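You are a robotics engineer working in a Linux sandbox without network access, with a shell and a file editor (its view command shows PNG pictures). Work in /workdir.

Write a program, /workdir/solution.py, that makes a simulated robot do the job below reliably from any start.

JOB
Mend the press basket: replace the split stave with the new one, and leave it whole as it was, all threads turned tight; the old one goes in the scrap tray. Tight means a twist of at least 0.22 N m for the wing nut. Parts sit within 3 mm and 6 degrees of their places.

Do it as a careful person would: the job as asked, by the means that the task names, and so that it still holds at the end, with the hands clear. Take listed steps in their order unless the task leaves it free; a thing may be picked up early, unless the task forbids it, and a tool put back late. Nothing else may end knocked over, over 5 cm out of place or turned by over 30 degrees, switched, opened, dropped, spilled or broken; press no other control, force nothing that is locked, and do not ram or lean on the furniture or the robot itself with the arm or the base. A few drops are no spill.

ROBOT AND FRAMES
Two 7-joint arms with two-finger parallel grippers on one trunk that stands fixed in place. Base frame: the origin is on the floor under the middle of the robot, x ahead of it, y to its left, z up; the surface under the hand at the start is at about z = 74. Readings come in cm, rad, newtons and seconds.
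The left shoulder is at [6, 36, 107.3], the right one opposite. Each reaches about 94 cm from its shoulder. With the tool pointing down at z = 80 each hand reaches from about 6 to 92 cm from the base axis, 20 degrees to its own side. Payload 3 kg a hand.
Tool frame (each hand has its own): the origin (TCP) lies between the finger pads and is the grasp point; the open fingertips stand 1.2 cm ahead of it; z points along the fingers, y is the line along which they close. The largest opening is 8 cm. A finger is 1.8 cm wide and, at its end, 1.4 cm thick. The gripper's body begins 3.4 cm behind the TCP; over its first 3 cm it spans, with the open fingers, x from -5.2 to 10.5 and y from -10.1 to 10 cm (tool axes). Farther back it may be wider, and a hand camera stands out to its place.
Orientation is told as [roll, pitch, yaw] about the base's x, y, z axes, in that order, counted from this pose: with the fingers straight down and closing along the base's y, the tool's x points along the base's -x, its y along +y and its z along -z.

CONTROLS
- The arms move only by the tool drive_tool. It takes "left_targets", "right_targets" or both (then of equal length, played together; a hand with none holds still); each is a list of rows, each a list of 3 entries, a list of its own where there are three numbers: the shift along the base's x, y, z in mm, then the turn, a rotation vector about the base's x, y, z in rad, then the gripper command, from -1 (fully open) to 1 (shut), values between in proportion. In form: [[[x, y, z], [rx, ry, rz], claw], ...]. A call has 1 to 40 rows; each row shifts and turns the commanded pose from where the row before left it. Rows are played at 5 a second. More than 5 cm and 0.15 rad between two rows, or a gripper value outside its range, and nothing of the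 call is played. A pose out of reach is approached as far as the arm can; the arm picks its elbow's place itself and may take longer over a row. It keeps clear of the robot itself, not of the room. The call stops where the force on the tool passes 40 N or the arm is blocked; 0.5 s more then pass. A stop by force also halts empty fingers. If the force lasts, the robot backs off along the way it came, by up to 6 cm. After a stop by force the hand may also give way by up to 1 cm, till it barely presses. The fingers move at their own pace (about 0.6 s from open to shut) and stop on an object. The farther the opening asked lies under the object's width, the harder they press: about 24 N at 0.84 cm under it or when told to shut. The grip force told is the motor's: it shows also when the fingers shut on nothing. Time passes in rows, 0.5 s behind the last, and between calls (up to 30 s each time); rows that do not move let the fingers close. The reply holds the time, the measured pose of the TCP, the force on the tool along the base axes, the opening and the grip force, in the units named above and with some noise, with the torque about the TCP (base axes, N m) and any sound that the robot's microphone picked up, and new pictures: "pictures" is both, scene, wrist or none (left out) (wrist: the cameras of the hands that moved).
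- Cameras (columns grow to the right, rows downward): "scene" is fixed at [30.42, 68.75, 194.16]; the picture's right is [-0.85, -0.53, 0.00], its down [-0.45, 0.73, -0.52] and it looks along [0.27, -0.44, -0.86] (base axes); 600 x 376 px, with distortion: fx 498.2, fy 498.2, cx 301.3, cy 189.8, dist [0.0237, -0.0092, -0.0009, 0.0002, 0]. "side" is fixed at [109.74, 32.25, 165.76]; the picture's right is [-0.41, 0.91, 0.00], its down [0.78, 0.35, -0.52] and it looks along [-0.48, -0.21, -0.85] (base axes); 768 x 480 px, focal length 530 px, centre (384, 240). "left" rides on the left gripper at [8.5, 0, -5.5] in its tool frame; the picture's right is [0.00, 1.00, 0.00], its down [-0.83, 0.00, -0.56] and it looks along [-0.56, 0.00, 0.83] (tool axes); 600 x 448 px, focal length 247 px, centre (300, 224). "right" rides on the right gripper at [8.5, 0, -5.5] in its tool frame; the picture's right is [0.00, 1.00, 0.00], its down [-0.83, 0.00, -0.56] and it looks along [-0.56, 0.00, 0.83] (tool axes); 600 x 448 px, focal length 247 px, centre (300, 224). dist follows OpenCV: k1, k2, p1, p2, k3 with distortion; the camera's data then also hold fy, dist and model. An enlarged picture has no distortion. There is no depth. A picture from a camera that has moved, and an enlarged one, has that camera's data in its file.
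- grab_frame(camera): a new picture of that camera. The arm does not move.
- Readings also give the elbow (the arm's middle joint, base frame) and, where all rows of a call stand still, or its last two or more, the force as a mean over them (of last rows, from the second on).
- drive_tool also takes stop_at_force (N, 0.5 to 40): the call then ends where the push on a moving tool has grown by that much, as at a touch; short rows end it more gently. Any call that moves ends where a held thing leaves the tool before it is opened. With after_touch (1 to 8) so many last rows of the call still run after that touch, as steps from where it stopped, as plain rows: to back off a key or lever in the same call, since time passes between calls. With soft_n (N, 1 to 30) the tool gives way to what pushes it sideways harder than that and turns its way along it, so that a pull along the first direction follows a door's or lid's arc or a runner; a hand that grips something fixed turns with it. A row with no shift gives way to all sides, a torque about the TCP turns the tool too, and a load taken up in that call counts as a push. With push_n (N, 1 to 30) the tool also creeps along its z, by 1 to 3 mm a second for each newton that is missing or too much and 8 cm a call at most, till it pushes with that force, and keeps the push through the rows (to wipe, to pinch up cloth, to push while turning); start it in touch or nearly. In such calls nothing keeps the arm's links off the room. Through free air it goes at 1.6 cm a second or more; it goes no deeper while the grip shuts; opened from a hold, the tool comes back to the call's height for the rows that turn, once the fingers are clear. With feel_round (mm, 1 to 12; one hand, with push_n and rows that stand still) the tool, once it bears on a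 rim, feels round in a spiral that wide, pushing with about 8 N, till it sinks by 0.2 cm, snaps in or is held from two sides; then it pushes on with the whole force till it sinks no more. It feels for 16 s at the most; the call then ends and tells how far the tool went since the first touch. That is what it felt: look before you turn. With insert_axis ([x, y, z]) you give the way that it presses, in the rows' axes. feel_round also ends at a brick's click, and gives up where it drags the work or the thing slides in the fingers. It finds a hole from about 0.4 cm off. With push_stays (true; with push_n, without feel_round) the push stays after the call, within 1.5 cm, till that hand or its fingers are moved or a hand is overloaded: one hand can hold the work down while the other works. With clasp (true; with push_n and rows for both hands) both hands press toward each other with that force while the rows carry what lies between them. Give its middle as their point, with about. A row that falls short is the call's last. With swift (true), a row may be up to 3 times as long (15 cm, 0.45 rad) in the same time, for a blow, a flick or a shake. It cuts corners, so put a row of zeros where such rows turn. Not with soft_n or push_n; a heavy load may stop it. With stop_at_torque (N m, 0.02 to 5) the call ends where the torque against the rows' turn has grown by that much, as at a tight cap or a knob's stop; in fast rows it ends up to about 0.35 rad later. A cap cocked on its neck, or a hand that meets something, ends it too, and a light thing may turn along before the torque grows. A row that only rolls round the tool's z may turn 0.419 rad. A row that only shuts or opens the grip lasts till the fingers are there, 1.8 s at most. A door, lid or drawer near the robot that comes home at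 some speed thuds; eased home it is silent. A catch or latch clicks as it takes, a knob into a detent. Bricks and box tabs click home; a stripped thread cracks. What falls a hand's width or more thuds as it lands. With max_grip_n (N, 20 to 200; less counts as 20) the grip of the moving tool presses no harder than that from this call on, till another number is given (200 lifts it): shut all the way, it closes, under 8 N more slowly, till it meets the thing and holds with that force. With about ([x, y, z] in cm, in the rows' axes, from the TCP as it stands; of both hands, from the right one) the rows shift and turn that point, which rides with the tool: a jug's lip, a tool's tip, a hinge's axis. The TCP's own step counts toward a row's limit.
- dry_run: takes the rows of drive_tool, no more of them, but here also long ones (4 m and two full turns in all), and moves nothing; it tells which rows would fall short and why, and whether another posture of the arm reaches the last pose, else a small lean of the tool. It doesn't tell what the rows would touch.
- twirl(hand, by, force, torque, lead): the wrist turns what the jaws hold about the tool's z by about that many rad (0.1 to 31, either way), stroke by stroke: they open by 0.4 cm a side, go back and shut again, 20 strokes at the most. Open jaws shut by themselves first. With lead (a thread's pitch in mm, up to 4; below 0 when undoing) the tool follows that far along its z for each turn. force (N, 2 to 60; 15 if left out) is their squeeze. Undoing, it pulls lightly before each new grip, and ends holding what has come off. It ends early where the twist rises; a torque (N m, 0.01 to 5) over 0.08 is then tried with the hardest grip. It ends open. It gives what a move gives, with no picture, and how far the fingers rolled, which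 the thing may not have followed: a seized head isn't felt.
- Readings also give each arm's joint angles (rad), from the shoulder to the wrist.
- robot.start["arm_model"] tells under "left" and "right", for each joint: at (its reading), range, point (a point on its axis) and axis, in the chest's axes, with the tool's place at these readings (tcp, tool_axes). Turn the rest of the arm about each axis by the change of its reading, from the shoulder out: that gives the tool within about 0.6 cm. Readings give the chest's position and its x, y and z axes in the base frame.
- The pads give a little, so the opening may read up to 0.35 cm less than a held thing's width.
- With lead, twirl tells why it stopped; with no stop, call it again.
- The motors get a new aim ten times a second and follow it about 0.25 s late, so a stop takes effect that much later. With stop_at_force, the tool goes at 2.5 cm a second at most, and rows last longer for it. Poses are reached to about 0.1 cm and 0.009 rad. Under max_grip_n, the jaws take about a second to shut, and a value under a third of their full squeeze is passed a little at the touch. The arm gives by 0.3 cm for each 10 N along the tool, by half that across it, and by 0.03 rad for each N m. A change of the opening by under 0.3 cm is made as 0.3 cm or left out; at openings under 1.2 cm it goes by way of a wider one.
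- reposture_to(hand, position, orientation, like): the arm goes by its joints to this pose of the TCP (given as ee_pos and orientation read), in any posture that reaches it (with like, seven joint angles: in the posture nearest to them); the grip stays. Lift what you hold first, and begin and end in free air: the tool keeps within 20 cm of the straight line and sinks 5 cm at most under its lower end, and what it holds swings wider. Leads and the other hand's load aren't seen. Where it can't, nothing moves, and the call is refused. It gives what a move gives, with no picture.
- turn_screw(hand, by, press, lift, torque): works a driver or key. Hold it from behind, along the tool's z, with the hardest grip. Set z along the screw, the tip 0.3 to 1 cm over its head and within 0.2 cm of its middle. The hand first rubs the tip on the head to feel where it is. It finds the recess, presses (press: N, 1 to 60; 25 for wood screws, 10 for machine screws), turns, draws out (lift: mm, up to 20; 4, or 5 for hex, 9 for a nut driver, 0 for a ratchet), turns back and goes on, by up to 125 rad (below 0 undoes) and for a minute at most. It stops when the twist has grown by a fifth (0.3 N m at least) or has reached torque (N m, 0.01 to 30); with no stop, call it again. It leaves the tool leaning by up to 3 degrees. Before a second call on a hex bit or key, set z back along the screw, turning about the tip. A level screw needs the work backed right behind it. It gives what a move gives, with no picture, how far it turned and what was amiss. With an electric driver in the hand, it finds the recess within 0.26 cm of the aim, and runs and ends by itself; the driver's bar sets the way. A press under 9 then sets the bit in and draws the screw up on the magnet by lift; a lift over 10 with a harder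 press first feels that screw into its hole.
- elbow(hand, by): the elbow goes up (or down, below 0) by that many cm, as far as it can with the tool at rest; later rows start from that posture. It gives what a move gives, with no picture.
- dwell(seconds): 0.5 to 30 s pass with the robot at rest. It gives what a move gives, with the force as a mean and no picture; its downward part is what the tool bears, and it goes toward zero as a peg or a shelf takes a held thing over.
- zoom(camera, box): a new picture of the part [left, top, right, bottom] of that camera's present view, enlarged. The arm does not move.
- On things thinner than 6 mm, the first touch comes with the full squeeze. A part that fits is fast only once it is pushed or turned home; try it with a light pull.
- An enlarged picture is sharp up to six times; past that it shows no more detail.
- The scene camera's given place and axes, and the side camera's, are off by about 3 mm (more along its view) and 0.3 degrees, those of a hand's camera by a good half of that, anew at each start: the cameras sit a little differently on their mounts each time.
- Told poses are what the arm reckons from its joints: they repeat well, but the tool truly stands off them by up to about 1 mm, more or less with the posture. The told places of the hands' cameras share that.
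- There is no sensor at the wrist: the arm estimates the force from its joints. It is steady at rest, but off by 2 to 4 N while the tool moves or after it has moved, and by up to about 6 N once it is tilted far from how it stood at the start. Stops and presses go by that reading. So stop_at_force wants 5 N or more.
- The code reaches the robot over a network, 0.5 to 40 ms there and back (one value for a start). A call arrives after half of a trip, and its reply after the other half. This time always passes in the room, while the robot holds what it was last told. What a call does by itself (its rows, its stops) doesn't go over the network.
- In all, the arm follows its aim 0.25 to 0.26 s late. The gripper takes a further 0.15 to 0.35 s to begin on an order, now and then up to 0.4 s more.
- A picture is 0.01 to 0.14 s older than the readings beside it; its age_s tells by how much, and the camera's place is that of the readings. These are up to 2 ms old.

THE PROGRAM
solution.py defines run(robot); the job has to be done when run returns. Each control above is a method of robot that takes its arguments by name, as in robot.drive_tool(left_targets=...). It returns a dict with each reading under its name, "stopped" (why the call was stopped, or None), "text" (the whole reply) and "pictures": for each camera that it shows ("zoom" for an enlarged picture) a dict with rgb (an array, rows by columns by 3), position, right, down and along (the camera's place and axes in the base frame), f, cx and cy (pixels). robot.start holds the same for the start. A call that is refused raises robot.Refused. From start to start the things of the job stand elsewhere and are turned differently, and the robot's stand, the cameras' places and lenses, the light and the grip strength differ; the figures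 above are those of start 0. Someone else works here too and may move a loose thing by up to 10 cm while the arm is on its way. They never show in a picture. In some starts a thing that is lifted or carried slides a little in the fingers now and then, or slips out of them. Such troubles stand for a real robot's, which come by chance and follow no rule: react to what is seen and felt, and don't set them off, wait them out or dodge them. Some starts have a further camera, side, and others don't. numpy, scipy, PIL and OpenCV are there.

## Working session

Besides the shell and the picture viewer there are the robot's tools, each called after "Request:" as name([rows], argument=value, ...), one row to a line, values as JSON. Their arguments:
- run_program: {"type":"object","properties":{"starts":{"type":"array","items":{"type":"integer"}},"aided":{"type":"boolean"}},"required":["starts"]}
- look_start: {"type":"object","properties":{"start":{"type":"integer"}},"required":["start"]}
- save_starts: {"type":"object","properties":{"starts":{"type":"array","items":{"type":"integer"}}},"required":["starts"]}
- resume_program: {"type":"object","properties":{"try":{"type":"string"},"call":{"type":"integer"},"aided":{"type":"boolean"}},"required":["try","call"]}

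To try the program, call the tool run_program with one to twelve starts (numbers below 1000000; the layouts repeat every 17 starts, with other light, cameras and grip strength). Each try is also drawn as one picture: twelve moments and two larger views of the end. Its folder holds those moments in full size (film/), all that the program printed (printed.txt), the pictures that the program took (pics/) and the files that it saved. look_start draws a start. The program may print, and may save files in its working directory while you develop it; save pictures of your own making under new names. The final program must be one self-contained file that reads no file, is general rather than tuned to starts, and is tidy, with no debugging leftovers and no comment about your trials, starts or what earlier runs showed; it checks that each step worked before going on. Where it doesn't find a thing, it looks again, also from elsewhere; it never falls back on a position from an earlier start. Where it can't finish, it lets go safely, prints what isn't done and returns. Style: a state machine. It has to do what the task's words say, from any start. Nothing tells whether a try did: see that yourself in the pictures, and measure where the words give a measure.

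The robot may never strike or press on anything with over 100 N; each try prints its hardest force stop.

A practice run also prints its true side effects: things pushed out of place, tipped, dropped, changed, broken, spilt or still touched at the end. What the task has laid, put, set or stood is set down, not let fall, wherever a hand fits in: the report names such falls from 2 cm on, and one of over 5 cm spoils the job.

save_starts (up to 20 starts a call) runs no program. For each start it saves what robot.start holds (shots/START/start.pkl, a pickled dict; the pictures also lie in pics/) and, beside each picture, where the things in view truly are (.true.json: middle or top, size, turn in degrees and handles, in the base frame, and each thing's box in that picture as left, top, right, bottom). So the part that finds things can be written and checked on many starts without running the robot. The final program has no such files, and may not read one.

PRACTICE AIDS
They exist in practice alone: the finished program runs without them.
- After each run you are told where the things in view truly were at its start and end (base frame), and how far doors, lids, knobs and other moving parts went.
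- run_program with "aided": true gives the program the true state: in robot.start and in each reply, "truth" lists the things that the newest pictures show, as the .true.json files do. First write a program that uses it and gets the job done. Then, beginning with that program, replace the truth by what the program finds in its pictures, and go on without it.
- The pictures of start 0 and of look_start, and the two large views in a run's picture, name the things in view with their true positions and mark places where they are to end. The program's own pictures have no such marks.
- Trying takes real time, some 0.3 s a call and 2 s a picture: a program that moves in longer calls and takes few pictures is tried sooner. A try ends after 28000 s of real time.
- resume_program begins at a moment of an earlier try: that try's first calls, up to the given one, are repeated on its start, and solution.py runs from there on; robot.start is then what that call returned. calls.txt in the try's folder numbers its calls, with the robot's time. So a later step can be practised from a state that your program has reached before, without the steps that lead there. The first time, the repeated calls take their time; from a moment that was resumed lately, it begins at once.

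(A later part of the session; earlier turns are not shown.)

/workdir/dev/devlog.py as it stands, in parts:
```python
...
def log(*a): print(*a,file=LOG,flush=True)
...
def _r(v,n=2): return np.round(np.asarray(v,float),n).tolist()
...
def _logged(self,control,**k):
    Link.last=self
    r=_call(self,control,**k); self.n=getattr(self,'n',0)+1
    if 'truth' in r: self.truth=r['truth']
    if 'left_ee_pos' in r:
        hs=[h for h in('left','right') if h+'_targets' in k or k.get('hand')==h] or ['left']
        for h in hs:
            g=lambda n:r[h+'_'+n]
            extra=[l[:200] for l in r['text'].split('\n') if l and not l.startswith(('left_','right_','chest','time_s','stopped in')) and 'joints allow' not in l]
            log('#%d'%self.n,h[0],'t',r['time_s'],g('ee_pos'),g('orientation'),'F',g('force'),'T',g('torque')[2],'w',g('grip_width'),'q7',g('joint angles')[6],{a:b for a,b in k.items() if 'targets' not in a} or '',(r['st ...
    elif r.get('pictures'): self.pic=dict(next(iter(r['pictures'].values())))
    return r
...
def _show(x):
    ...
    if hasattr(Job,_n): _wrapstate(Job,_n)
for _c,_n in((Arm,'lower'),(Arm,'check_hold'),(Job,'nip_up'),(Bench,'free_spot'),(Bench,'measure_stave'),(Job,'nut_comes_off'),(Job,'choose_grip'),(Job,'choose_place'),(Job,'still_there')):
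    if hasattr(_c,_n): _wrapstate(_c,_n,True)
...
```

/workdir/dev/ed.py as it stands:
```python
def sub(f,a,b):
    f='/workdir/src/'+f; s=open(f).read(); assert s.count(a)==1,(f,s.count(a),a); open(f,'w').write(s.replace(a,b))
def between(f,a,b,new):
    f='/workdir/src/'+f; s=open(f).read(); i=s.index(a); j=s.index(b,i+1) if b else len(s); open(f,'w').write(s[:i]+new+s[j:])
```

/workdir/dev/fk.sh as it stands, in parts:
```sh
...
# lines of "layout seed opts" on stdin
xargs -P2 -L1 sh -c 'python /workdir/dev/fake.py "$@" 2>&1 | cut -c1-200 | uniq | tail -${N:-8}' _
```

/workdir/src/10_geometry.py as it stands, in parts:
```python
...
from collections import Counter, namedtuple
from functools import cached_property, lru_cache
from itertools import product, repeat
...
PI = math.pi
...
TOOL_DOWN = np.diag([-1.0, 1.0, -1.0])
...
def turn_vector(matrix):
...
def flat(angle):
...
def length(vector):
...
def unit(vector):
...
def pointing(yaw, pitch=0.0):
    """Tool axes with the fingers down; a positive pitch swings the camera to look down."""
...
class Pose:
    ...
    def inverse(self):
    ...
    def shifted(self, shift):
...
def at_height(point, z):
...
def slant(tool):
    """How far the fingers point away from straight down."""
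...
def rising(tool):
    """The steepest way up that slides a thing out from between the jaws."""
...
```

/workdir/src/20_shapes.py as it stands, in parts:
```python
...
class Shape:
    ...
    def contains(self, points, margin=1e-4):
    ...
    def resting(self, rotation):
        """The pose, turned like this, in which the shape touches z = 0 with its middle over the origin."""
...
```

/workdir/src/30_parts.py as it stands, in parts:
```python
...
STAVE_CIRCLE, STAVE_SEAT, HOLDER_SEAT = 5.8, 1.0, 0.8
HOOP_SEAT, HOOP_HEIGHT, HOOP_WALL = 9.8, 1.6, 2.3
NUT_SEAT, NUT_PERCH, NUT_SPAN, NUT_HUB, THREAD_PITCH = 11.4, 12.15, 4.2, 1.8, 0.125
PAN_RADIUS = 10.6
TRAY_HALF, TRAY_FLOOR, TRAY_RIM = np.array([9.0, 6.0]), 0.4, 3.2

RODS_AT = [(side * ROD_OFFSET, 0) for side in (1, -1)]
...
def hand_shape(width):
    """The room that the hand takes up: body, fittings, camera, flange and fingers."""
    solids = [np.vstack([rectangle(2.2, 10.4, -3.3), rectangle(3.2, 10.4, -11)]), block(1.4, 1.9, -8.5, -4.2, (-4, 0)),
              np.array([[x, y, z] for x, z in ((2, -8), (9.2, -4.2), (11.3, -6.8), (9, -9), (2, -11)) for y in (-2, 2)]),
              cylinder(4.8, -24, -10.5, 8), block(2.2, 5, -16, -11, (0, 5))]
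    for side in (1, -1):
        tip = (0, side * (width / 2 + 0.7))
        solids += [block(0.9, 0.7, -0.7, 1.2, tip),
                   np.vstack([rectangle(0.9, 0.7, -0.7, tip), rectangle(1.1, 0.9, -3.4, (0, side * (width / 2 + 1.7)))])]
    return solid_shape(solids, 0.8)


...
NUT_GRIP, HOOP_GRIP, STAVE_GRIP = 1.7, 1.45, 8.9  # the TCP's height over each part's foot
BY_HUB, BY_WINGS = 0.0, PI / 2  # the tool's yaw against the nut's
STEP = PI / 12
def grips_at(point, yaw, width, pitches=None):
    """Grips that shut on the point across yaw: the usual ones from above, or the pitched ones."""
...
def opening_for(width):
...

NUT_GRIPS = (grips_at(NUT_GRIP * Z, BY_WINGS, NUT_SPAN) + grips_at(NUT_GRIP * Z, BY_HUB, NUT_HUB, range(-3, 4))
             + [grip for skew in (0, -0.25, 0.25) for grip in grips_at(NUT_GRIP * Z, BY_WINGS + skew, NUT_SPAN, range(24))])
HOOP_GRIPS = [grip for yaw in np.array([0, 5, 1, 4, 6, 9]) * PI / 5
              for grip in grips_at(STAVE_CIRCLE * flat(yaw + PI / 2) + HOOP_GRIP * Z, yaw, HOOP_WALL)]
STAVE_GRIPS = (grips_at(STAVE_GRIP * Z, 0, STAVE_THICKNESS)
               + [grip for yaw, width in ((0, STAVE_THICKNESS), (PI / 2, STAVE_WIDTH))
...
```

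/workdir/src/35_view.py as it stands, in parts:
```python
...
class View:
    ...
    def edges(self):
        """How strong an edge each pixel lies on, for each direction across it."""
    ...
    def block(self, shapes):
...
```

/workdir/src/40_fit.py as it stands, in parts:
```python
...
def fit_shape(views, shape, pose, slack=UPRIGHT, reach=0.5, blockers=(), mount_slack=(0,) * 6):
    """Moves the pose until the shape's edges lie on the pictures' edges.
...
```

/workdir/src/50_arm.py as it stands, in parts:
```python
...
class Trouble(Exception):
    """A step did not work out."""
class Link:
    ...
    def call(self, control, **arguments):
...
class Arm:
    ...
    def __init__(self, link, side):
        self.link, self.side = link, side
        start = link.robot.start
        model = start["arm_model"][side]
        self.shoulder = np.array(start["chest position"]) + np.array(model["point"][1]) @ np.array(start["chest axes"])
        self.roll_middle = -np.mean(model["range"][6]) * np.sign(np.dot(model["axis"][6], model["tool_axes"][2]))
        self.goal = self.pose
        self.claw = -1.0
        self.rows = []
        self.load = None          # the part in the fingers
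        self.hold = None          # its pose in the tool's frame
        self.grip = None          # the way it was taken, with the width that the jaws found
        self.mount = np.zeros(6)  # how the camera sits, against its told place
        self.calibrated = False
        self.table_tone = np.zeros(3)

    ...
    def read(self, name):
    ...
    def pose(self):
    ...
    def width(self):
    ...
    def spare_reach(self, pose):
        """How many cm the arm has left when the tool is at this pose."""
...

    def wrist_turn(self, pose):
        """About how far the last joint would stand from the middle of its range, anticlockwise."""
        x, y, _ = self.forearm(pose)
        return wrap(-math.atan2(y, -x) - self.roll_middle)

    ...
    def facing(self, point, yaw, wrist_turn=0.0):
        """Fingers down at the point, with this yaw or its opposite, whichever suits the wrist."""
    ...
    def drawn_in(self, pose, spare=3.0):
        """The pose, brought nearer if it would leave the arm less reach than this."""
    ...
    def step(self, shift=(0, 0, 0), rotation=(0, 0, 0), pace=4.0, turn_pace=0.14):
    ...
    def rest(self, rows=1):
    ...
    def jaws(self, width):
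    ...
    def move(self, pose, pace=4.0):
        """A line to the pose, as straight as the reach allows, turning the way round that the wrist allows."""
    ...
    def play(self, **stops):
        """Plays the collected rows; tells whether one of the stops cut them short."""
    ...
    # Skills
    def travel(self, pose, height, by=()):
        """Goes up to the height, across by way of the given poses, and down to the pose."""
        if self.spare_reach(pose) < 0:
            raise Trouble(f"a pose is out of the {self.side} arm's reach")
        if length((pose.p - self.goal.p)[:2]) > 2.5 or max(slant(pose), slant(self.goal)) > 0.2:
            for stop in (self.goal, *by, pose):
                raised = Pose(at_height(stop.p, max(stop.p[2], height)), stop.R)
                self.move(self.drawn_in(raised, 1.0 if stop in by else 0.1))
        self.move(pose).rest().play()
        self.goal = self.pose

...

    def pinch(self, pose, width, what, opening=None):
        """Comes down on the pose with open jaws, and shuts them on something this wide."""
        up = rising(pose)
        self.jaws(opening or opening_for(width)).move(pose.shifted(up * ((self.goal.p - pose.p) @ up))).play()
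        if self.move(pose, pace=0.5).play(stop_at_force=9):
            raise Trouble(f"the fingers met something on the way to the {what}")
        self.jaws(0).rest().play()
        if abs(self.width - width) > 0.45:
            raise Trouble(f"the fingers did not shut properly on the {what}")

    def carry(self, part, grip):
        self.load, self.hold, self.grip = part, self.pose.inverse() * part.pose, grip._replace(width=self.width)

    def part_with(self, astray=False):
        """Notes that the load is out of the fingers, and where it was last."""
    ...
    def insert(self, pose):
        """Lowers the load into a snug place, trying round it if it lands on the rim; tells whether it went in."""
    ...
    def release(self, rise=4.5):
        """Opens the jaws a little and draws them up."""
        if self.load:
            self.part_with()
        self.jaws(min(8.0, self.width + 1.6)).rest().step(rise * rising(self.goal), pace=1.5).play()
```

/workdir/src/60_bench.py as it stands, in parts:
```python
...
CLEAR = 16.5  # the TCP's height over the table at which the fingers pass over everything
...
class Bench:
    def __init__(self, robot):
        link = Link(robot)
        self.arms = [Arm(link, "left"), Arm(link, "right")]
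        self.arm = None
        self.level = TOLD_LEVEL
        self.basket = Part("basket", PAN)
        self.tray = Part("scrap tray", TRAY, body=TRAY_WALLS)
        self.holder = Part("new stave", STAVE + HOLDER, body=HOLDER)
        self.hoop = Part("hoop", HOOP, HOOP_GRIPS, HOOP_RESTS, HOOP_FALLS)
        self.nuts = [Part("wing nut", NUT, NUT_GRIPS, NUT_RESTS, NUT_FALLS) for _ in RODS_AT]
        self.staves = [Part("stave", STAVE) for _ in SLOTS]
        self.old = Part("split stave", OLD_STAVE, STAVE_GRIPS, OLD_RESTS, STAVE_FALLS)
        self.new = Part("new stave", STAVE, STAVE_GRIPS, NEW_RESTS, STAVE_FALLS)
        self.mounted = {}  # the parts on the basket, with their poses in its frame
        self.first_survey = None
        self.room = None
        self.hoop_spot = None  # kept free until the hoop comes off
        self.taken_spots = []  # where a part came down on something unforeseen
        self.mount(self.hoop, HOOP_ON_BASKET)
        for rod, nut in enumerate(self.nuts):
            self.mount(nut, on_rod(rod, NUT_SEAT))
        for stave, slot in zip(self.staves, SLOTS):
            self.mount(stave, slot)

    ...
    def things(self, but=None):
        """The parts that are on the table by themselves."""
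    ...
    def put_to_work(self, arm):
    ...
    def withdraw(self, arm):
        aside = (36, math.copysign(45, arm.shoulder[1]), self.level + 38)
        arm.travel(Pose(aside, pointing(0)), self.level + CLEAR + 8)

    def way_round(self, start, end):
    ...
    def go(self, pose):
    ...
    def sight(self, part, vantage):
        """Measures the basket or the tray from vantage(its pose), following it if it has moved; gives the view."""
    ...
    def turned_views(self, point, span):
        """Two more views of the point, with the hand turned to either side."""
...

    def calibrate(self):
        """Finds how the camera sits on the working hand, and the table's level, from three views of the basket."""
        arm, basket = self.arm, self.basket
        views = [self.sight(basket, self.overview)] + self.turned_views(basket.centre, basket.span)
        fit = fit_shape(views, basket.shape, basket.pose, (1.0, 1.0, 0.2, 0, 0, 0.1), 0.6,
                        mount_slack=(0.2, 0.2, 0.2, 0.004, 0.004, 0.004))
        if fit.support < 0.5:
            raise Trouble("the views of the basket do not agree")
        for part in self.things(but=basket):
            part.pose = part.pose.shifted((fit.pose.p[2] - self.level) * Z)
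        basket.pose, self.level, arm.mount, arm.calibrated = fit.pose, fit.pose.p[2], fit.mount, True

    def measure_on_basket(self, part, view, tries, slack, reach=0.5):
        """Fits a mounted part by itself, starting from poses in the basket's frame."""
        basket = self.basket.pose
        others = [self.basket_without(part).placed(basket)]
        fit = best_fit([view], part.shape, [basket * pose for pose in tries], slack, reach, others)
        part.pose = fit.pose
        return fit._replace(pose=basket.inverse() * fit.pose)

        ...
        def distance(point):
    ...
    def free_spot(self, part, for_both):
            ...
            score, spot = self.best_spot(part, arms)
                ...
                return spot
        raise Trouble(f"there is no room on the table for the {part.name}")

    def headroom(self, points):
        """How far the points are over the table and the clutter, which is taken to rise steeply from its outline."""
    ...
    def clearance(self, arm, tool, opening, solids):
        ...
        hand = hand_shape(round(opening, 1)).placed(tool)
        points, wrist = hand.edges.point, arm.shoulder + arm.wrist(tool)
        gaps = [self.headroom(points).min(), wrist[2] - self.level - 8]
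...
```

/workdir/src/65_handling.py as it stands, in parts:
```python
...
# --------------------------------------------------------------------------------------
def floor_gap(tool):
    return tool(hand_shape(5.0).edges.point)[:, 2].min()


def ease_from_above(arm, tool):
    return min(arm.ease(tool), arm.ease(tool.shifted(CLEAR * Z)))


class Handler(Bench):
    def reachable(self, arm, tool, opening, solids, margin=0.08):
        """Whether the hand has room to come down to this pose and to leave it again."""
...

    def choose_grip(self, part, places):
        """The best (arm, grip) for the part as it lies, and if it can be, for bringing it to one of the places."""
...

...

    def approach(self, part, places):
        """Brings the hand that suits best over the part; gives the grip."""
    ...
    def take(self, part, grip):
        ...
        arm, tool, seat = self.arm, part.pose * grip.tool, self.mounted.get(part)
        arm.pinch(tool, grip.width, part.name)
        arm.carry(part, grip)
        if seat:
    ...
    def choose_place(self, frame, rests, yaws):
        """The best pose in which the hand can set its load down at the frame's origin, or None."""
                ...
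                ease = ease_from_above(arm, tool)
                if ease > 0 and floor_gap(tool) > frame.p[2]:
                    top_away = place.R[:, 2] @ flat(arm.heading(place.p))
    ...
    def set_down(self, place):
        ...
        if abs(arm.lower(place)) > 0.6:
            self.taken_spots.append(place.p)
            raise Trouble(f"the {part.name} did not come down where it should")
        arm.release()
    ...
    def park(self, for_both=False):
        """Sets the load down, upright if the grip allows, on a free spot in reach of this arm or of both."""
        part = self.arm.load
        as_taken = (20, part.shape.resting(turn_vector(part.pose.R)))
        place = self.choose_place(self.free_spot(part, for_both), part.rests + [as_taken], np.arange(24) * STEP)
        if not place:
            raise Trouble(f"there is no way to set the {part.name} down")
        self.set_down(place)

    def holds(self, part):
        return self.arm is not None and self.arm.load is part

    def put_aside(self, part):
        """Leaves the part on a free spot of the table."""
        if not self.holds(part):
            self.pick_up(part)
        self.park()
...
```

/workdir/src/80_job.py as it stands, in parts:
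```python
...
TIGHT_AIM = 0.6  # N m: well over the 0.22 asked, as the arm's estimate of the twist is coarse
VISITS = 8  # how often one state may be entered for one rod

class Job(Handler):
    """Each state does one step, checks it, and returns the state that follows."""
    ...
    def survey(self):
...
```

```bash
cd /workdir && cat > /tmp/e1.py <<'EOF'
import sys; sys.path.insert(0,'/workdir/dev')
from ed import *
sub('10_geometry.py','from functools import','from contextlib import suppress\nfrom functools import')
# arm
sub('50_arm.py','''        self.goal = self.pose
        self.claw = -1.0
''','''        self.usual_joints = self.read("joint angles")
        self.goal = self.pose
        self.claw = -1.0
''')
sub('50_arm.py','''    def wrist_turn(self, pose):
''','''    def wrist_body(self, pose):
        """Points round which the wrist and the forearm's end are 6 cm thick."""
        wrist, forearm = self.shoulder + self.wrist(pose), pose.R @ self.forearm(pose)
        across = unit(np.cross(pose.R[:, 2], wrist - pose.p))
        return np.array([wrist + side * across - back * forearm for side in (-8, 0, 8) for back in (0, 10)])

    def wrist_turn(self, pose):
''')
sub('50_arm.py','''    def travel(self, pose, height, by=()):
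        """Goes up to the height, across by way of the given poses, and down to the pose."""
        if self.spare_reach(pose) < 0:
            raise Trouble(f"a pose is out of the {self.side} arm's reach")
''','''    def unwind(self, height):
        """Goes up to the height and swings back into its usual posture there."""
        self.move(self.drawn_in(Pose(at_height(self.goal.p, height), self.goal.R))).rest().play()
        with suppress(Trouble):
            self.link.call("reposture_to", hand=self.side, position=self.read("ee_pos"),
                           orientation=self.read("orientation"), like=self.usual_joints)
        self.goal = self.pose

    def travel(self, pose, height, by=()):
        """Goes up to the height, across by way of the given poses, and down to the pose."""
        if self.spare_reach(pose) < 0:
            raise Trouble(f"a pose is out of the {self.side} arm's reach")
        first, _, third = self.read("joint angles")[:3]
        if max(abs(first), abs(third)) > 1.7:  # The shoulder has wound itself toward its ends.
            self.unwind(height + 16)
''')
between('50_arm.py','    def pinch(','    def carry(','''    def pinch(self, pose, width, what, opening=None, grazing=False):
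        """Comes down on the pose with open jaws, if grazing by feel for the table, and shuts them on this width."""
        up = rising(pose)
        self.jaws(opening or opening_for(width)).move(pose.shifted(up * ((self.goal.p - pose.p) @ up))).play()
        if self.move(pose.shifted(0.3 * grazing * up), pace=0.5).play(stop_at_force=9):
            raise Trouble(f"the fingers met something on the way to the {what}")
        if grazing and self.step(-0.8 * Z, pace=0.1).play(stop_at_force=6):
            self.step(0.06 * Z)
        self.jaws(0).rest().play()
        if abs(self.width - width) > 0.45:
            raise Trouble(f"the fingers did not shut properly on the {what}")

''')
sub('50_arm.py','''        """Opens the jaws a little and draws them up."""
        if self.load:
            self.part_with()
        self.jaws(min(8.0, self.width + 1.6)).rest().step(rise * rising(self.goal), pace=1.5).play()
''','''        """Opens the jaws a little, unless they are shut on nothing, and draws them up."""
        if self.load:
            self.part_with()
        if self.width > 0.2:
            self.jaws(min(8.0, self.width + 1.6))
        self.rest().step(rise * rising(self.goal), pace=1.5).play()
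''')
# bench
sub('60_bench.py','''        aside = (36, math.copysign(45, arm.shoulder[1]), self.level + 38)
        arm.travel(Pose(aside, pointing(0)), self.level + CLEAR + 8)
''','''        heading = math.copysign(0.8, arm.shoulder[1])
        aside = at_height(arm.shoulder + 31 * flat(heading), self.level + 38)
        arm.travel(Pose(aside, pointing(heading)), self.level + CLEAR + 8)
''')
between('60_bench.py','    def calibrate(','    def measure_on_basket(','''    def feel_level(self):
        """Finds the table's level by a light touch on the hoop: a camera cannot tell how high it sits on the hand."""
        arm, basket = self.arm, self.basket
        tops = basket.pose([(0, side * STAVE_CIRCLE, HOOP_SEAT + HOOP_HEIGHT) for side in (1, -1)])
        top = min(tops, key=lambda point: length(point - arm.shoulder))
        touch = arm.facing(top + FINGER_TIP * Z, basket.pose.yaw)
        arm.jaws(0)
        self.go(touch.shifted(2 * Z))
        felt = arm.move(touch.shifted(-1.2 * Z), 0.2).play(stop_at_force=7)
        error = arm.pose.p[2] - touch.p[2]
        arm.step(3 * Z).jaws(8).play()
        return basket.pose.p[2] + (error if felt and abs(error) < 1 else 0)

    def calibrate(self):
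        """Finds how the camera sits on the working hand, from three views of the basket on the table's level."""
        arm, basket = self.arm, self.basket
        views = [self.sight(basket, self.overview)] + self.turned_views(basket.centre, basket.span)
        fit = fit_shape(views, basket.shape, basket.pose, (1.0, 1.0, 0.2, 0, 0, 0.1), 0.6,
                        mount_slack=(0.2, 0.2, 0.2, 0.004, 0.004, 0.004))
        if fit.support < 0.5:
            raise Trouble("the views of the basket do not agree")
        basket.pose = fit.pose
        if not any(other.calibrated for other in self.arms):
            level = self.feel_level()
            for part in self.things(but=basket):
                part.pose = part.pose.shifted((level - self.level) * Z)
            self.level = level
        lift = (self.level - fit.pose.p[2]) * Z
        basket.pose = fit.pose.shifted(lift)
        arm.mount, arm.calibrated = fit.mount + np.append(lift @ views[0].eye.R, np.zeros(3)), True

''')
sub('60_bench.py','''        raise Trouble(f"there is no room on the table for the {part.name}")
''','''        self.taken_spots.clear()
        raise Trouble(f"there is no room on the table for the {part.name}")
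''')
between('60_bench.py','        points, wrist = hand.edges.point',None,'''        points, wrist = hand.edges.point, arm.wrist_body(tool)
        gaps = [self.headroom(points).min(), self.headroom(wrist).min() - 6]
        for solid in solids:
            if min(gaps) > 0 and np.linalg.norm(solid.edges.point - tool.p, axis=1).min() < 36:
                gaps += [solid.distance(points).min(), hand.distance(solid.edges.point).min(), solid.distance(wrist).min() - 6]
        return min(gaps)


''')
sub('60_bench.py','# where a part came down on something unforeseen','# where a part could not be set down')
# parts
sub('30_parts.py','PAN_RADIUS = 10.6\n','PAN_RADIUS = 10.6\nFINGER_TIP = 1.2  # ahead of the TCP\n')
sub('30_parts.py','block(0.9, 0.7, -0.7, 1.2, tip)','block(0.9, 0.7, -0.7, FINGER_TIP, tip)')
between('30_parts.py','NUT_GRIPS = (','HOOP_GRIPS','''NUT_GRIPS = (grips_at(NUT_GRIP * Z, BY_WINGS, NUT_SPAN)
             + [grip for yaw, width, skews, pitches in ((BY_HUB, NUT_HUB, (0, -0.3, 0.3, -0.55, 0.55), range(-3, 4)),
                                                        (BY_WINGS, NUT_SPAN, (0, -0.25, 0.25), range(24)))
                for skew in skews for grip in grips_at(NUT_GRIP * Z, yaw + skew, width, pitches)])
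''')
# handling
between('65_handling.py','def floor_gap(','def ease_from_above','''def lowest_of_hand(tool, opening):
    return tool(hand_shape(round(opening, 1)).edges.point)[:, 2].min()


''')
between('65_handling.py','    def choose_grip(','    def approach(','''    def grips_in_place(self, part):
        """The part's grips that come from above as it lies, drawn up as far as the table asks: (cost, grip)."""
        for rank, grip in enumerate(part.grips):
            tool, opening = part.pose * grip.tool, opening_for(grip.width)
            if slant(tool) > 0.9:
                continue
            least = max(0, self.level + 0.1 - lowest_of_hand(tool, opening))
            if grip.usual and not least:
                yield slant(tool) ** 2 + 0.02 * rank, grip
            for lift in () if grip.usual else np.arange(least, 1.0, 0.35):
                in_part = part.pose.inverse() * tool.shifted(lift * Z)
                ends = [(cost, rest * in_part) for cost, rest in part.rests]
                onward = min([cost + slant(end) ** 2 for cost, end in ends
                              if slant(end) < 1.1 and lowest_of_hand(end, opening) > 0.08], default=20)
                yield 3 + slant(tool) ** 2 + lift / 2 + (lift - least) + 0.004 * rank + onward, grip._replace(tool=in_part)

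    def choose_grip(self, part, places):
        """The best (arm, grip) for the part as it lies, and if it can be, for bringing it to one of the places."""
        options = []
        dice = np.random.default_rng(part.misses)
        for (cost, grip), arm in product(self.grips_in_place(part), self.arms):
            tool = part.pose * grip.tool
            ease = ease_from_above(arm, tool)
            if ease > 0:
                onward = max((arm.ease(place * grip.tool) for place in places), default=4)
                effort = 0.2 * (4 - min(ease, max(onward, 0), 4)) + 2 * (onward < 0) + 0.05 * abs(arm.wrist_turn(tool))
                options.append((cost + effort + 0.3 * (arm is not self.arm) + dice.random() * min(part.misses, 2), arm, grip))
        solids = [thing.solid() for thing in self.things()]
        for _, arm, grip in sorted(options, key=lambda option: option[0]):
            if self.reachable(arm, part.pose * grip.tool, opening_for(grip.width), solids):
                return arm, grip
        if part.astray:
            self.drag_clear(part)
        part.astray = True
        raise Trouble(f"no hand could get at the {part.name}")

    def pulls(self, part, solids):
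        """The shifts over the table that run a part into nothing; those that bring it most into the open come first."""
        points = part.pose(part.shape.edges.point)

        def gap(shift):
            return min(solid.distance(points + shift).min() for solid in solids)

        def openness(shift):
            cells = self.cells(points + shift)
            return min(gap(shift), self.room.to_clutter[cells].min(), self.room.to_edge[cells].min() - 3)

        pulls = [far * flat(k * PI / 12) for far in (4, 8) for k in range(24)]
        pulls = [pull for pull in pulls if min(gap(share * pull) for share in (0.2, 0.5, 1)) > min(gap(0), 0) - 0.15]
        return sorted((pull for pull in pulls if openness(pull) > 0), key=openness, reverse=True)

    def strokes(self, part, solids):
        """Ways (the fingertips' start, their shift) to draw a part along by its top or to push it from behind."""
        top = max((point for point in part.centre + np.arange(0, 5, 0.1)[:, None] * Z if part.solid().contains(point)),
                  key=lambda point: point[2], default=part.centre)
        pulls, pushes = self.pulls(part, solids), []
        for pull in pulls:
            back = ((part.centre - part.pose(part.shape.edges.point)) @ unit(pull)).max() + 2
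            behind = at_height(part.centre - back * unit(pull), self.level + 0.7)
            if min(solid.distance(behind) for solid in solids) > 1.1:
                pushes.append((behind, pull + unit(pull)))
        draws = [(top + 0.4 * Z, pull) for pull in pulls[:2]]
        return pushes[:4] + draws if (part.misses + part.tall) % 2 == 0 else draws + pushes[:4]

    def drag_clear(self, part):
        """Moves a part that no hand can grip into the open, with the tips of the shut fingers."""
        solids = [thing.solid() for thing in self.things(but=part)]
        turns = [pointing(k * PI / 6, pitch) for pitch in (0, 0.3, -0.3, 0.55, -0.55) for k in range(12)]
        arms = sorted(self.arms, key=lambda arm: length(part.centre - arm.shoulder))
        for (tip, shift), margin, R, arm in product(self.strokes(part, solids), (0.8, 0.08), turns, arms):
            tool = Pose(tip - FINGER_TIP * R[:, 2], R)
            if all(ease_from_above(arm, end) > 1 and self.reachable(arm, end, 0, solids, margin)
                   for end in (tool, tool.shifted(shift))):
                self.put_to_work(arm).jaws(0)
                self.go(tool.shifted(4 * Z))
                floor = tool.shifted((self.level + 0.3 - lowest_of_hand(tool, 0)) * Z)
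                if arm.move(floor, 0.4).play(stop_at_force=6):
                    arm.step(-0.25 * Z).play()
                arm.step(shift, pace=0.5).play(stop_at_force=10)
                part.pose = part.pose.shifted(at_height(arm.pose.p - tool.p, 0))
                return

''')
sub('65_handling.py','''        arm.pinch(tool, grip.width, part.name)
''','''        arm.pinch(tool, grip.width, part.name, grazing=lowest_of_hand(tool, opening_for(grip.width)) < self.level + 0.15)
''')
sub('65_handling.py','floor_gap(tool) > frame.p[2]','lowest_of_hand(tool, arm.width + 1.6) > frame.p[2]')
sub('65_handling.py','''            self.taken_spots.append(place.p)
            raise Trouble(f"the {part.name} did not come down''','''            raise Trouble(f"the {part.name} did not come down''')
between('65_handling.py','        part = self.arm.load\n        as_taken','    def holds(','''        part = self.arm.load
        spot = self.free_spot(part, for_both)
        as_taken = (20, part.shape.resting(turn_vector(part.pose.R)))
        try:
            place = self.choose_place(spot, part.rests + [as_taken], np.arange(24) * STEP)
            if not place:
                raise Trouble(f"there is no way to set the {part.name} down")
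            self.set_down(place)
        except Trouble:
            if self.holds(part):
                self.taken_spots.append(spot.p)
            raise

''')
sub('80_job.py','VISITS = 8 ','VISITS = 12 ')
EOF
python3 /tmp/e1.py && cat dev/build.sh && cat dev/fk.sh && sed -i "s/'q7',g('joint angles')\[6\]/'q',_r(np.array(g('joint angles'))[[0,1,2,6]],1)/" dev/devlog.py && sed -i "s/(Job,'still_there'))/(Job,'still_there'),(Bench,'feel_level'))/" dev/devlog.py && grep -n floor_gap src/* dev/*.py
```

```text
#!/bin/sh
# build.sh [final | extra files]
cd /workdir
if [ "$1" = final ]; then cat src/[0-9]*.py > solution.py; else
cat src/[0-9]*.py dev/devlog.py "$@" > solution.py; fi
python -m pyflakes solution.py 2>/dev/null; python -c "import ast;ast.parse(open('solution.py').read())"
#!/bin/sh
# lines of "layout seed opts" on stdin
xargs -P2 -L1 sh -c 'python /workdir/dev/fake.py "$@" 2>&1 | cut -c1-200 | uniq | tail -${N:-8}' _
```

```bash
cd /workdir && cat > /tmp/e2.py <<'EOF'
import sys; sys.path.insert(0,'/workdir/dev')
from ed import *
between('65_handling.py','            if grip.usual and not least:','    def choose_grip(','''            cost = slant(tool) ** 2 + 0.02 * min(rank, 16)
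            if grip.usual and not least:
                yield cost, grip
            for lift in () if grip.usual else np.arange(least, 1.0, 0.35):
                in_part = part.pose.inverse() * tool.shifted(lift * Z)
                ends = [(rest_cost, rest * in_part) for rest_cost, rest in part.rests]
                onward = min([rest_cost + slant(end) ** 2 for rest_cost, end in ends
                              if slant(end) < 1.1 and lowest_of_hand(end, opening) > 0.08], default=20)
                yield cost + 3 + 1.5 * lift - least + onward, grip._replace(tool=in_part)

''')
EOF
python3 /tmp/e2.py
cat > dev/t_cal.py <<'EOF'


def run(robot):
    j=Job(robot); j.survey()
    for a in j.arms:
        if a.spare_reach(Pose(j.basket.pose.p+15*Z,TOOL_DOWN))>1:
            j.put_to_work(a); print(a.side,'level %.2f'%j.level,_r(a.mount,3))
            v=j.sight(j.basket,j.overview); log('free fit',_show(fit_shape([v],j.basket.shape,j.basket.pose,(1,1,1,0,0,.3),.5)))
            j.arm.calibrated=False; log('again',j.feel_level()); j.arm.calibrated=True
    a=j.arm
    log(a.read('joint angles'),a.read('elbow'))
    r=robot.elbow(hand=a.side,by=-12); a.link.readings=r; log(a.read('joint angles'),a.read('elbow'))
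    a.unwind(j.level+36); log(a.read('joint angles'),a.read('elbow'))
    for a in j.arms: j.withdraw(a); log(a.read('joint angles'),a.read('elbow'))
EOF
dev/build.sh dev/t_cal.py && printf "0 1\n12 2 slip=nut0:1:hug,old:1:hug\n" | N=7 dev/fk.sh
```

```text
CONTACT fingers on hoop 20
RESULT 0 1 {} OK sim 577 real 24
CONTACT fingers on table 295
scrap_stave: the split stave slipped out of the fingers
CONTACT fingers on old 381
scrap_stave: no hand could get at the split stave
CONTACT fingers on table 414
CONTACT fingers on tray 430
RESULT 12 2 {'slip': 'nut0:1:hug,old:1:hug'} OK sim 719 real 84
```

Request:
run_program(starts=[33,29,22,18], aided=true)

```text
start 33: the program ran to its end; ended at 73 s after 36 calls; force stops 0; side effects: none; picture: runs/014_start33/film.png
truly, at the start (base frame, cm): juice pan middle [71.4, 4.9, 80.4], turned -79.0 degrees; new stave middle [60.0, 23.8, 79.8], turned -101.0 degrees; stave middle [67.4, 0.6, 80.0], turned -43.0 degrees; stave middle [70.7, -0.9, 80.0], turned -7.0 degrees; stave middle [74.2, -0.2, 80.0], turned 29.0 degrees; stave middle [76.7, 2.4, 80.0], turned 65.0 degrees; stave middle [77.1, 6.0, 80.0], turned 101.0 degrees; stave middle [75.4, 9.1, 80.0], turned 137.0 degrees; stave middle [72.1, 10.6, 80.0], turned 173.0 degrees; stave middle [68.6, 9.9, 80.0], turned -151.0 degrees; stave middle [66.1, 7.3, 80.0], turned -115.0 degrees; top hoop middle [71.4, 4.9, 84.6], turned -79.0 degrees; wing nut middle [69.8, 13.3, 86.6], turned -79.0 degrees; wing nut middle [73.0, -3.6, 86.6], turned -79.0 degrees; split stave middle [65.7, 3.8, 80.0], turned -79.0 degrees; basket scrap top [65.2, -31.0, 74.4], turned -81.0 degrees
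truly, at the end (base frame, cm): juice pan middle [71.4, 4.9, 80.4], turned -79.0 degrees; new stave middle [60.0, 23.8, 79.8], turned -101.0 degrees; stave middle [70.7, -0.9, 80.0], turned -7.0 degrees; stave middle [74.2, -0.2, 80.0], turned 29.0 degrees; stave middle [76.7, 2.4, 80.0], turned 65.0 degrees; stave middle [77.1, 6.0, 80.0], turned 101.0 degrees; stave middle [75.4, 9.1, 80.0], turned 137.0 degrees; stave middle [72.1, 10.6, 80.0], turned 173.0 degrees; stave middle [68.6, 9.9, 80.0], turned -151.0 degrees; stave middle [66.1, 7.3, 80.0], turned -115.0 degrees; top hoop middle [71.4, 4.9, 84.6], turned -79.0 degrees; wing nut middle [69.8, 13.3, 86.6], turned -79.0 degrees; wing nut middle [73.0, -3.6, 86.6], turned -79.0 degrees; split stave middle [65.7, 3.8, 80.0], turned -79.0 degrees; basket scrap top [65.2, -31.0, 74.4], turned -81.0 degrees
left level 74.11 [0.023, 0.035, -0.653, 0.002, -0.0, 0.001]
right level 74.11 [0.001, 0.006, 0.189, -0.001, 0.001, 0.0]

start 29: the program ran to its end; ended at 72 s after 36 calls; force stops 0; side effects: none; picture: runs/014_start29/film.png
truly, at the start (base frame, cm): juice pan middle [49.2, 14.0, 80.4], turned -85.0 degrees; new stave middle [48.8, 32.9, 79.8], turned -74.0 degrees; stave middle [44.8, 10.2, 80.0], turned -49.0 degrees; stave middle [47.9, 8.3, 80.0], turned -13.0 degrees; stave middle [51.4, 8.6, 80.0], turned 23.0 degrees; stave middle [54.2, 10.9, 80.0], turned 59.0 degrees; stave middle [55.0, 14.4, 80.0], turned 95.0 degrees; stave middle [53.6, 17.7, 80.0], turned 131.0 degrees; stave middle [50.6, 19.6, 80.0], turned 167.0 degrees; stave middle [47.0, 19.3, 80.0], turned -157.0 degrees; stave middle [44.3, 17.0, 80.0], turned -121.0 degrees; top hoop middle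 [49.2, 14.0, 84.6], turned -85.0 degrees; wing nut middle [48.5, 22.5, 86.6], turned -85.0 degrees; wing nut middle [49.9, 5.4, 86.6], turned -85.0 degrees; split stave middle [43.4, 13.5, 80.0], turned -85.0 degrees; basket scrap top [46.3, -20.8, 74.4], turned -83.0 degrees
truly, at the end (base frame, cm): juice pan middle [49.2, 14.0, 80.4], turned -85.0 degrees; new stave middle [48.8, 32.9, 79.8], turned -74.0 degrees; stave middle [44.8, 10.2, 80.0], turned -49.0 degrees; stave middle [47.9, 8.3, 80.0], turned -13.0 degrees; stave middle [51.4, 8.6, 80.0], turned 23.0 degrees; stave middle [54.2, 10.9, 80.0], turned 59.0 degrees; stave middle [55.0, 14.4, 80.0], turned 95.0 degrees; stave middle [53.6, 17.7, 80.0], turned 131.0 degrees; stave middle [50.6, 19.6, 80.0], turned 167.0 degrees; stave middle [47.0, 19.3, 80.0], turned -157.0 degrees; stave middle [44.3, 17.0, 80.0], turned -121.0 degrees; top hoop middle [49.2, 14.0, 84.6], turned -85.0 degrees; wing nut middle [48.5, 22.5, 86.6], turned -85.0 degrees; wing nut middle [49.9, 5.4, 86.6], turned -85.0 degrees; split stave middle [43.4, 13.5, 80.0], turned -85.0 degrees; basket scrap top [46.3, -20.8, 74.4], turned -83.0 degrees
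left level 74.07 [0.031, -0.034, -0.003, 0.001, -0.002, -0.001]
right level 74.07 [-0.042, -0.006, 0.388, -0.004, -0.001, -0.001]

start 22: the program ran to its end; ended at 77 s after 36 calls; force stops 0; side effects: none; picture: runs/014_start22/film.png
truly, at the start (base frame, cm): juice pan middle [72.2, 3.3, 80.4], turned -121.0 degrees; new stave middle [52.3, 20.8, 79.8], turned -88.0 degrees; stave middle [66.4, 2.8, 80.0], turned -85.0 degrees; stave middle [67.8, -0.5, 80.0], turned -49.0 degrees; stave middle [70.9, -2.3, 80.0], turned -13.0 degrees; stave middle [74.4, -2.0, 80.0], turned 23.0 degrees; stave middle [77.2, 0.4, 80.0], turned 59.0 degrees; stave middle [78.0, 3.9, 80.0], turned 95.0 degrees; stave middle [76.6, 7.2, 80.0], turned 131.0 degrees; stave middle [73.5, 9.0, 80.0], turned 167.0 degrees; stave middle [69.9, 8.7, 80.0], turned -157.0 degrees; top hoop middle [72.2, 3.3, 84.6], turned -121.0 degrees; wing nut middle [76.6, 10.7, 86.6], turned -121.0 degrees; wing nut middle [67.8, -4.0, 86.6], turned -121.0 degrees; split stave middle [67.2, 6.3, 80.0], turned -121.0 degrees; basket scrap top [67.5, -25.8, 74.4], turned -105.0 degrees
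truly, at the end (base frame, cm): juice pan middle [72.2, 3.3, 80.4], turned -121.0 degrees; new stave middle [52.3, 20.8, 79.8], turned -88.0 degrees; stave middle [66.4, 2.8, 80.0], turned -85.0 degrees; stave middle [67.8, -0.5, 80.0], turned -49.0 degrees; stave middle [70.9, -2.3, 80.0], turned -13.0 degrees; stave middle [74.4, -2.0, 80.0], turned 23.0 degrees; stave middle [77.2, 0.4, 80.0], turned 59.0 degrees; stave middle [78.0, 3.9, 80.0], turned 95.0 degrees; stave middle [76.6, 7.2, 80.0], turned 131.0 degrees; stave middle [73.5, 9.0, 80.0], turned 167.0 degrees; stave middle [69.9, 8.7, 80.0], turned -157.0 degrees; top hoop middle [72.2, 3.3, 84.6], turned -121.0 degrees; wing nut middle [76.6, 10.7, 86.6], turned -121.0 degrees; wing nut middle [67.8, -4.0, 86.6], turned -121.0 degrees; split stave middle [67.2, 6.3, 80.0], turned -121.0 degrees; basket scrap top [67.5, -25.8, 74.4], turned -105.0 degrees
left level 74.01 [0.025, -0.076, -0.18, 0.001, -0.001, -0.001]
right level 74.01 [-0.109, 0.031, 0.245, -0.005, -0.0, 0.0]

start 18: the program ran to its end; ended at 73 s after 36 calls; force stops 0; side effects: none; picture: runs/014_start18/film.png
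truly, at the start (base frame, cm): juice pan middle [43.8, 2.7, 80.4], turned -64.0 degrees; new stave middle [53.0, 23.0, 79.8], turned -101.0 degrees; stave middle [41.0, -2.4, 80.0], turned -28.0 degrees; stave middle [44.6, -3.1, 80.0], turned 8.0 degrees; stave middle [47.8, -1.5, 80.0], turned 44.0 degrees; stave middle [49.5, 1.6, 80.0], turned 80.0 degrees; stave middle [49.0, 5.2, 80.0], turned 116.0 degrees; stave middle [46.5, 7.8, 80.0], turned 152.0 degrees; stave middle [43.0, 8.4, 80.0], turned -172.0 degrees; stave middle [39.8, 6.9, 80.0], turned -136.0 degrees; stave middle [38.1, 3.7, 80.0], turned -100.0 degrees; top hoop middle [43.8, 2.7, 84.6], turned -64.0 degrees; wing nut middle [40.1, 10.5, 86.6], turned -64.0 degrees; wing nut middle [47.5, -5.1, 86.6], turned -64.0 degrees; split stave middle [38.6, 0.2, 80.0], turned -64.0 degrees; basket scrap top [64.7, -25.3, 74.4], turned -91.0 degrees
truly, at the end (base frame, cm): juice pan middle [43.8, 2.7, 80.4], turned -64.0 degrees; new stave middle [53.0, 23.0, 79.8], turned -101.0 degrees; stave middle [41.0, -2.4, 80.0], turned -28.0 degrees; stave middle [44.6, -3.1, 80.0], turned 8.0 degrees; stave middle [47.8, -1.5, 80.0], turned 44.0 degrees; stave middle [49.5, 1.6, 80.0], turned 80.0 degrees; stave middle [49.0, 5.2, 80.0], turned 116.0 degrees; stave middle [46.5, 7.8, 80.0], turned 152.0 degrees; stave middle [43.0, 8.4, 80.0], turned -172.0 degrees; stave middle [39.8, 6.9, 80.0], turned -136.0 degrees; stave middle [38.1, 3.7, 80.0], turned -100.0 degrees; top hoop middle [43.8, 2.7, 84.6], turned -64.0 degrees; wing nut middle [40.1, 10.5, 86.6], turned -64.0 degrees; wing nut middle [47.5, -5.1, 86.6], turned -64.0 degrees; split stave middle [38.6, 0.2, 80.0], turned -64.0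 degrees; basket scrap top [64.7, -25.3, 74.4], turned -91.0 degrees
left level 74.02 [0.156, 0.059, 0.024, -0.0, -0.003, -0.003]
right level 74.02 [-0.065, -0.164, -0.101, 0.001, 0.0, 0.001]
```

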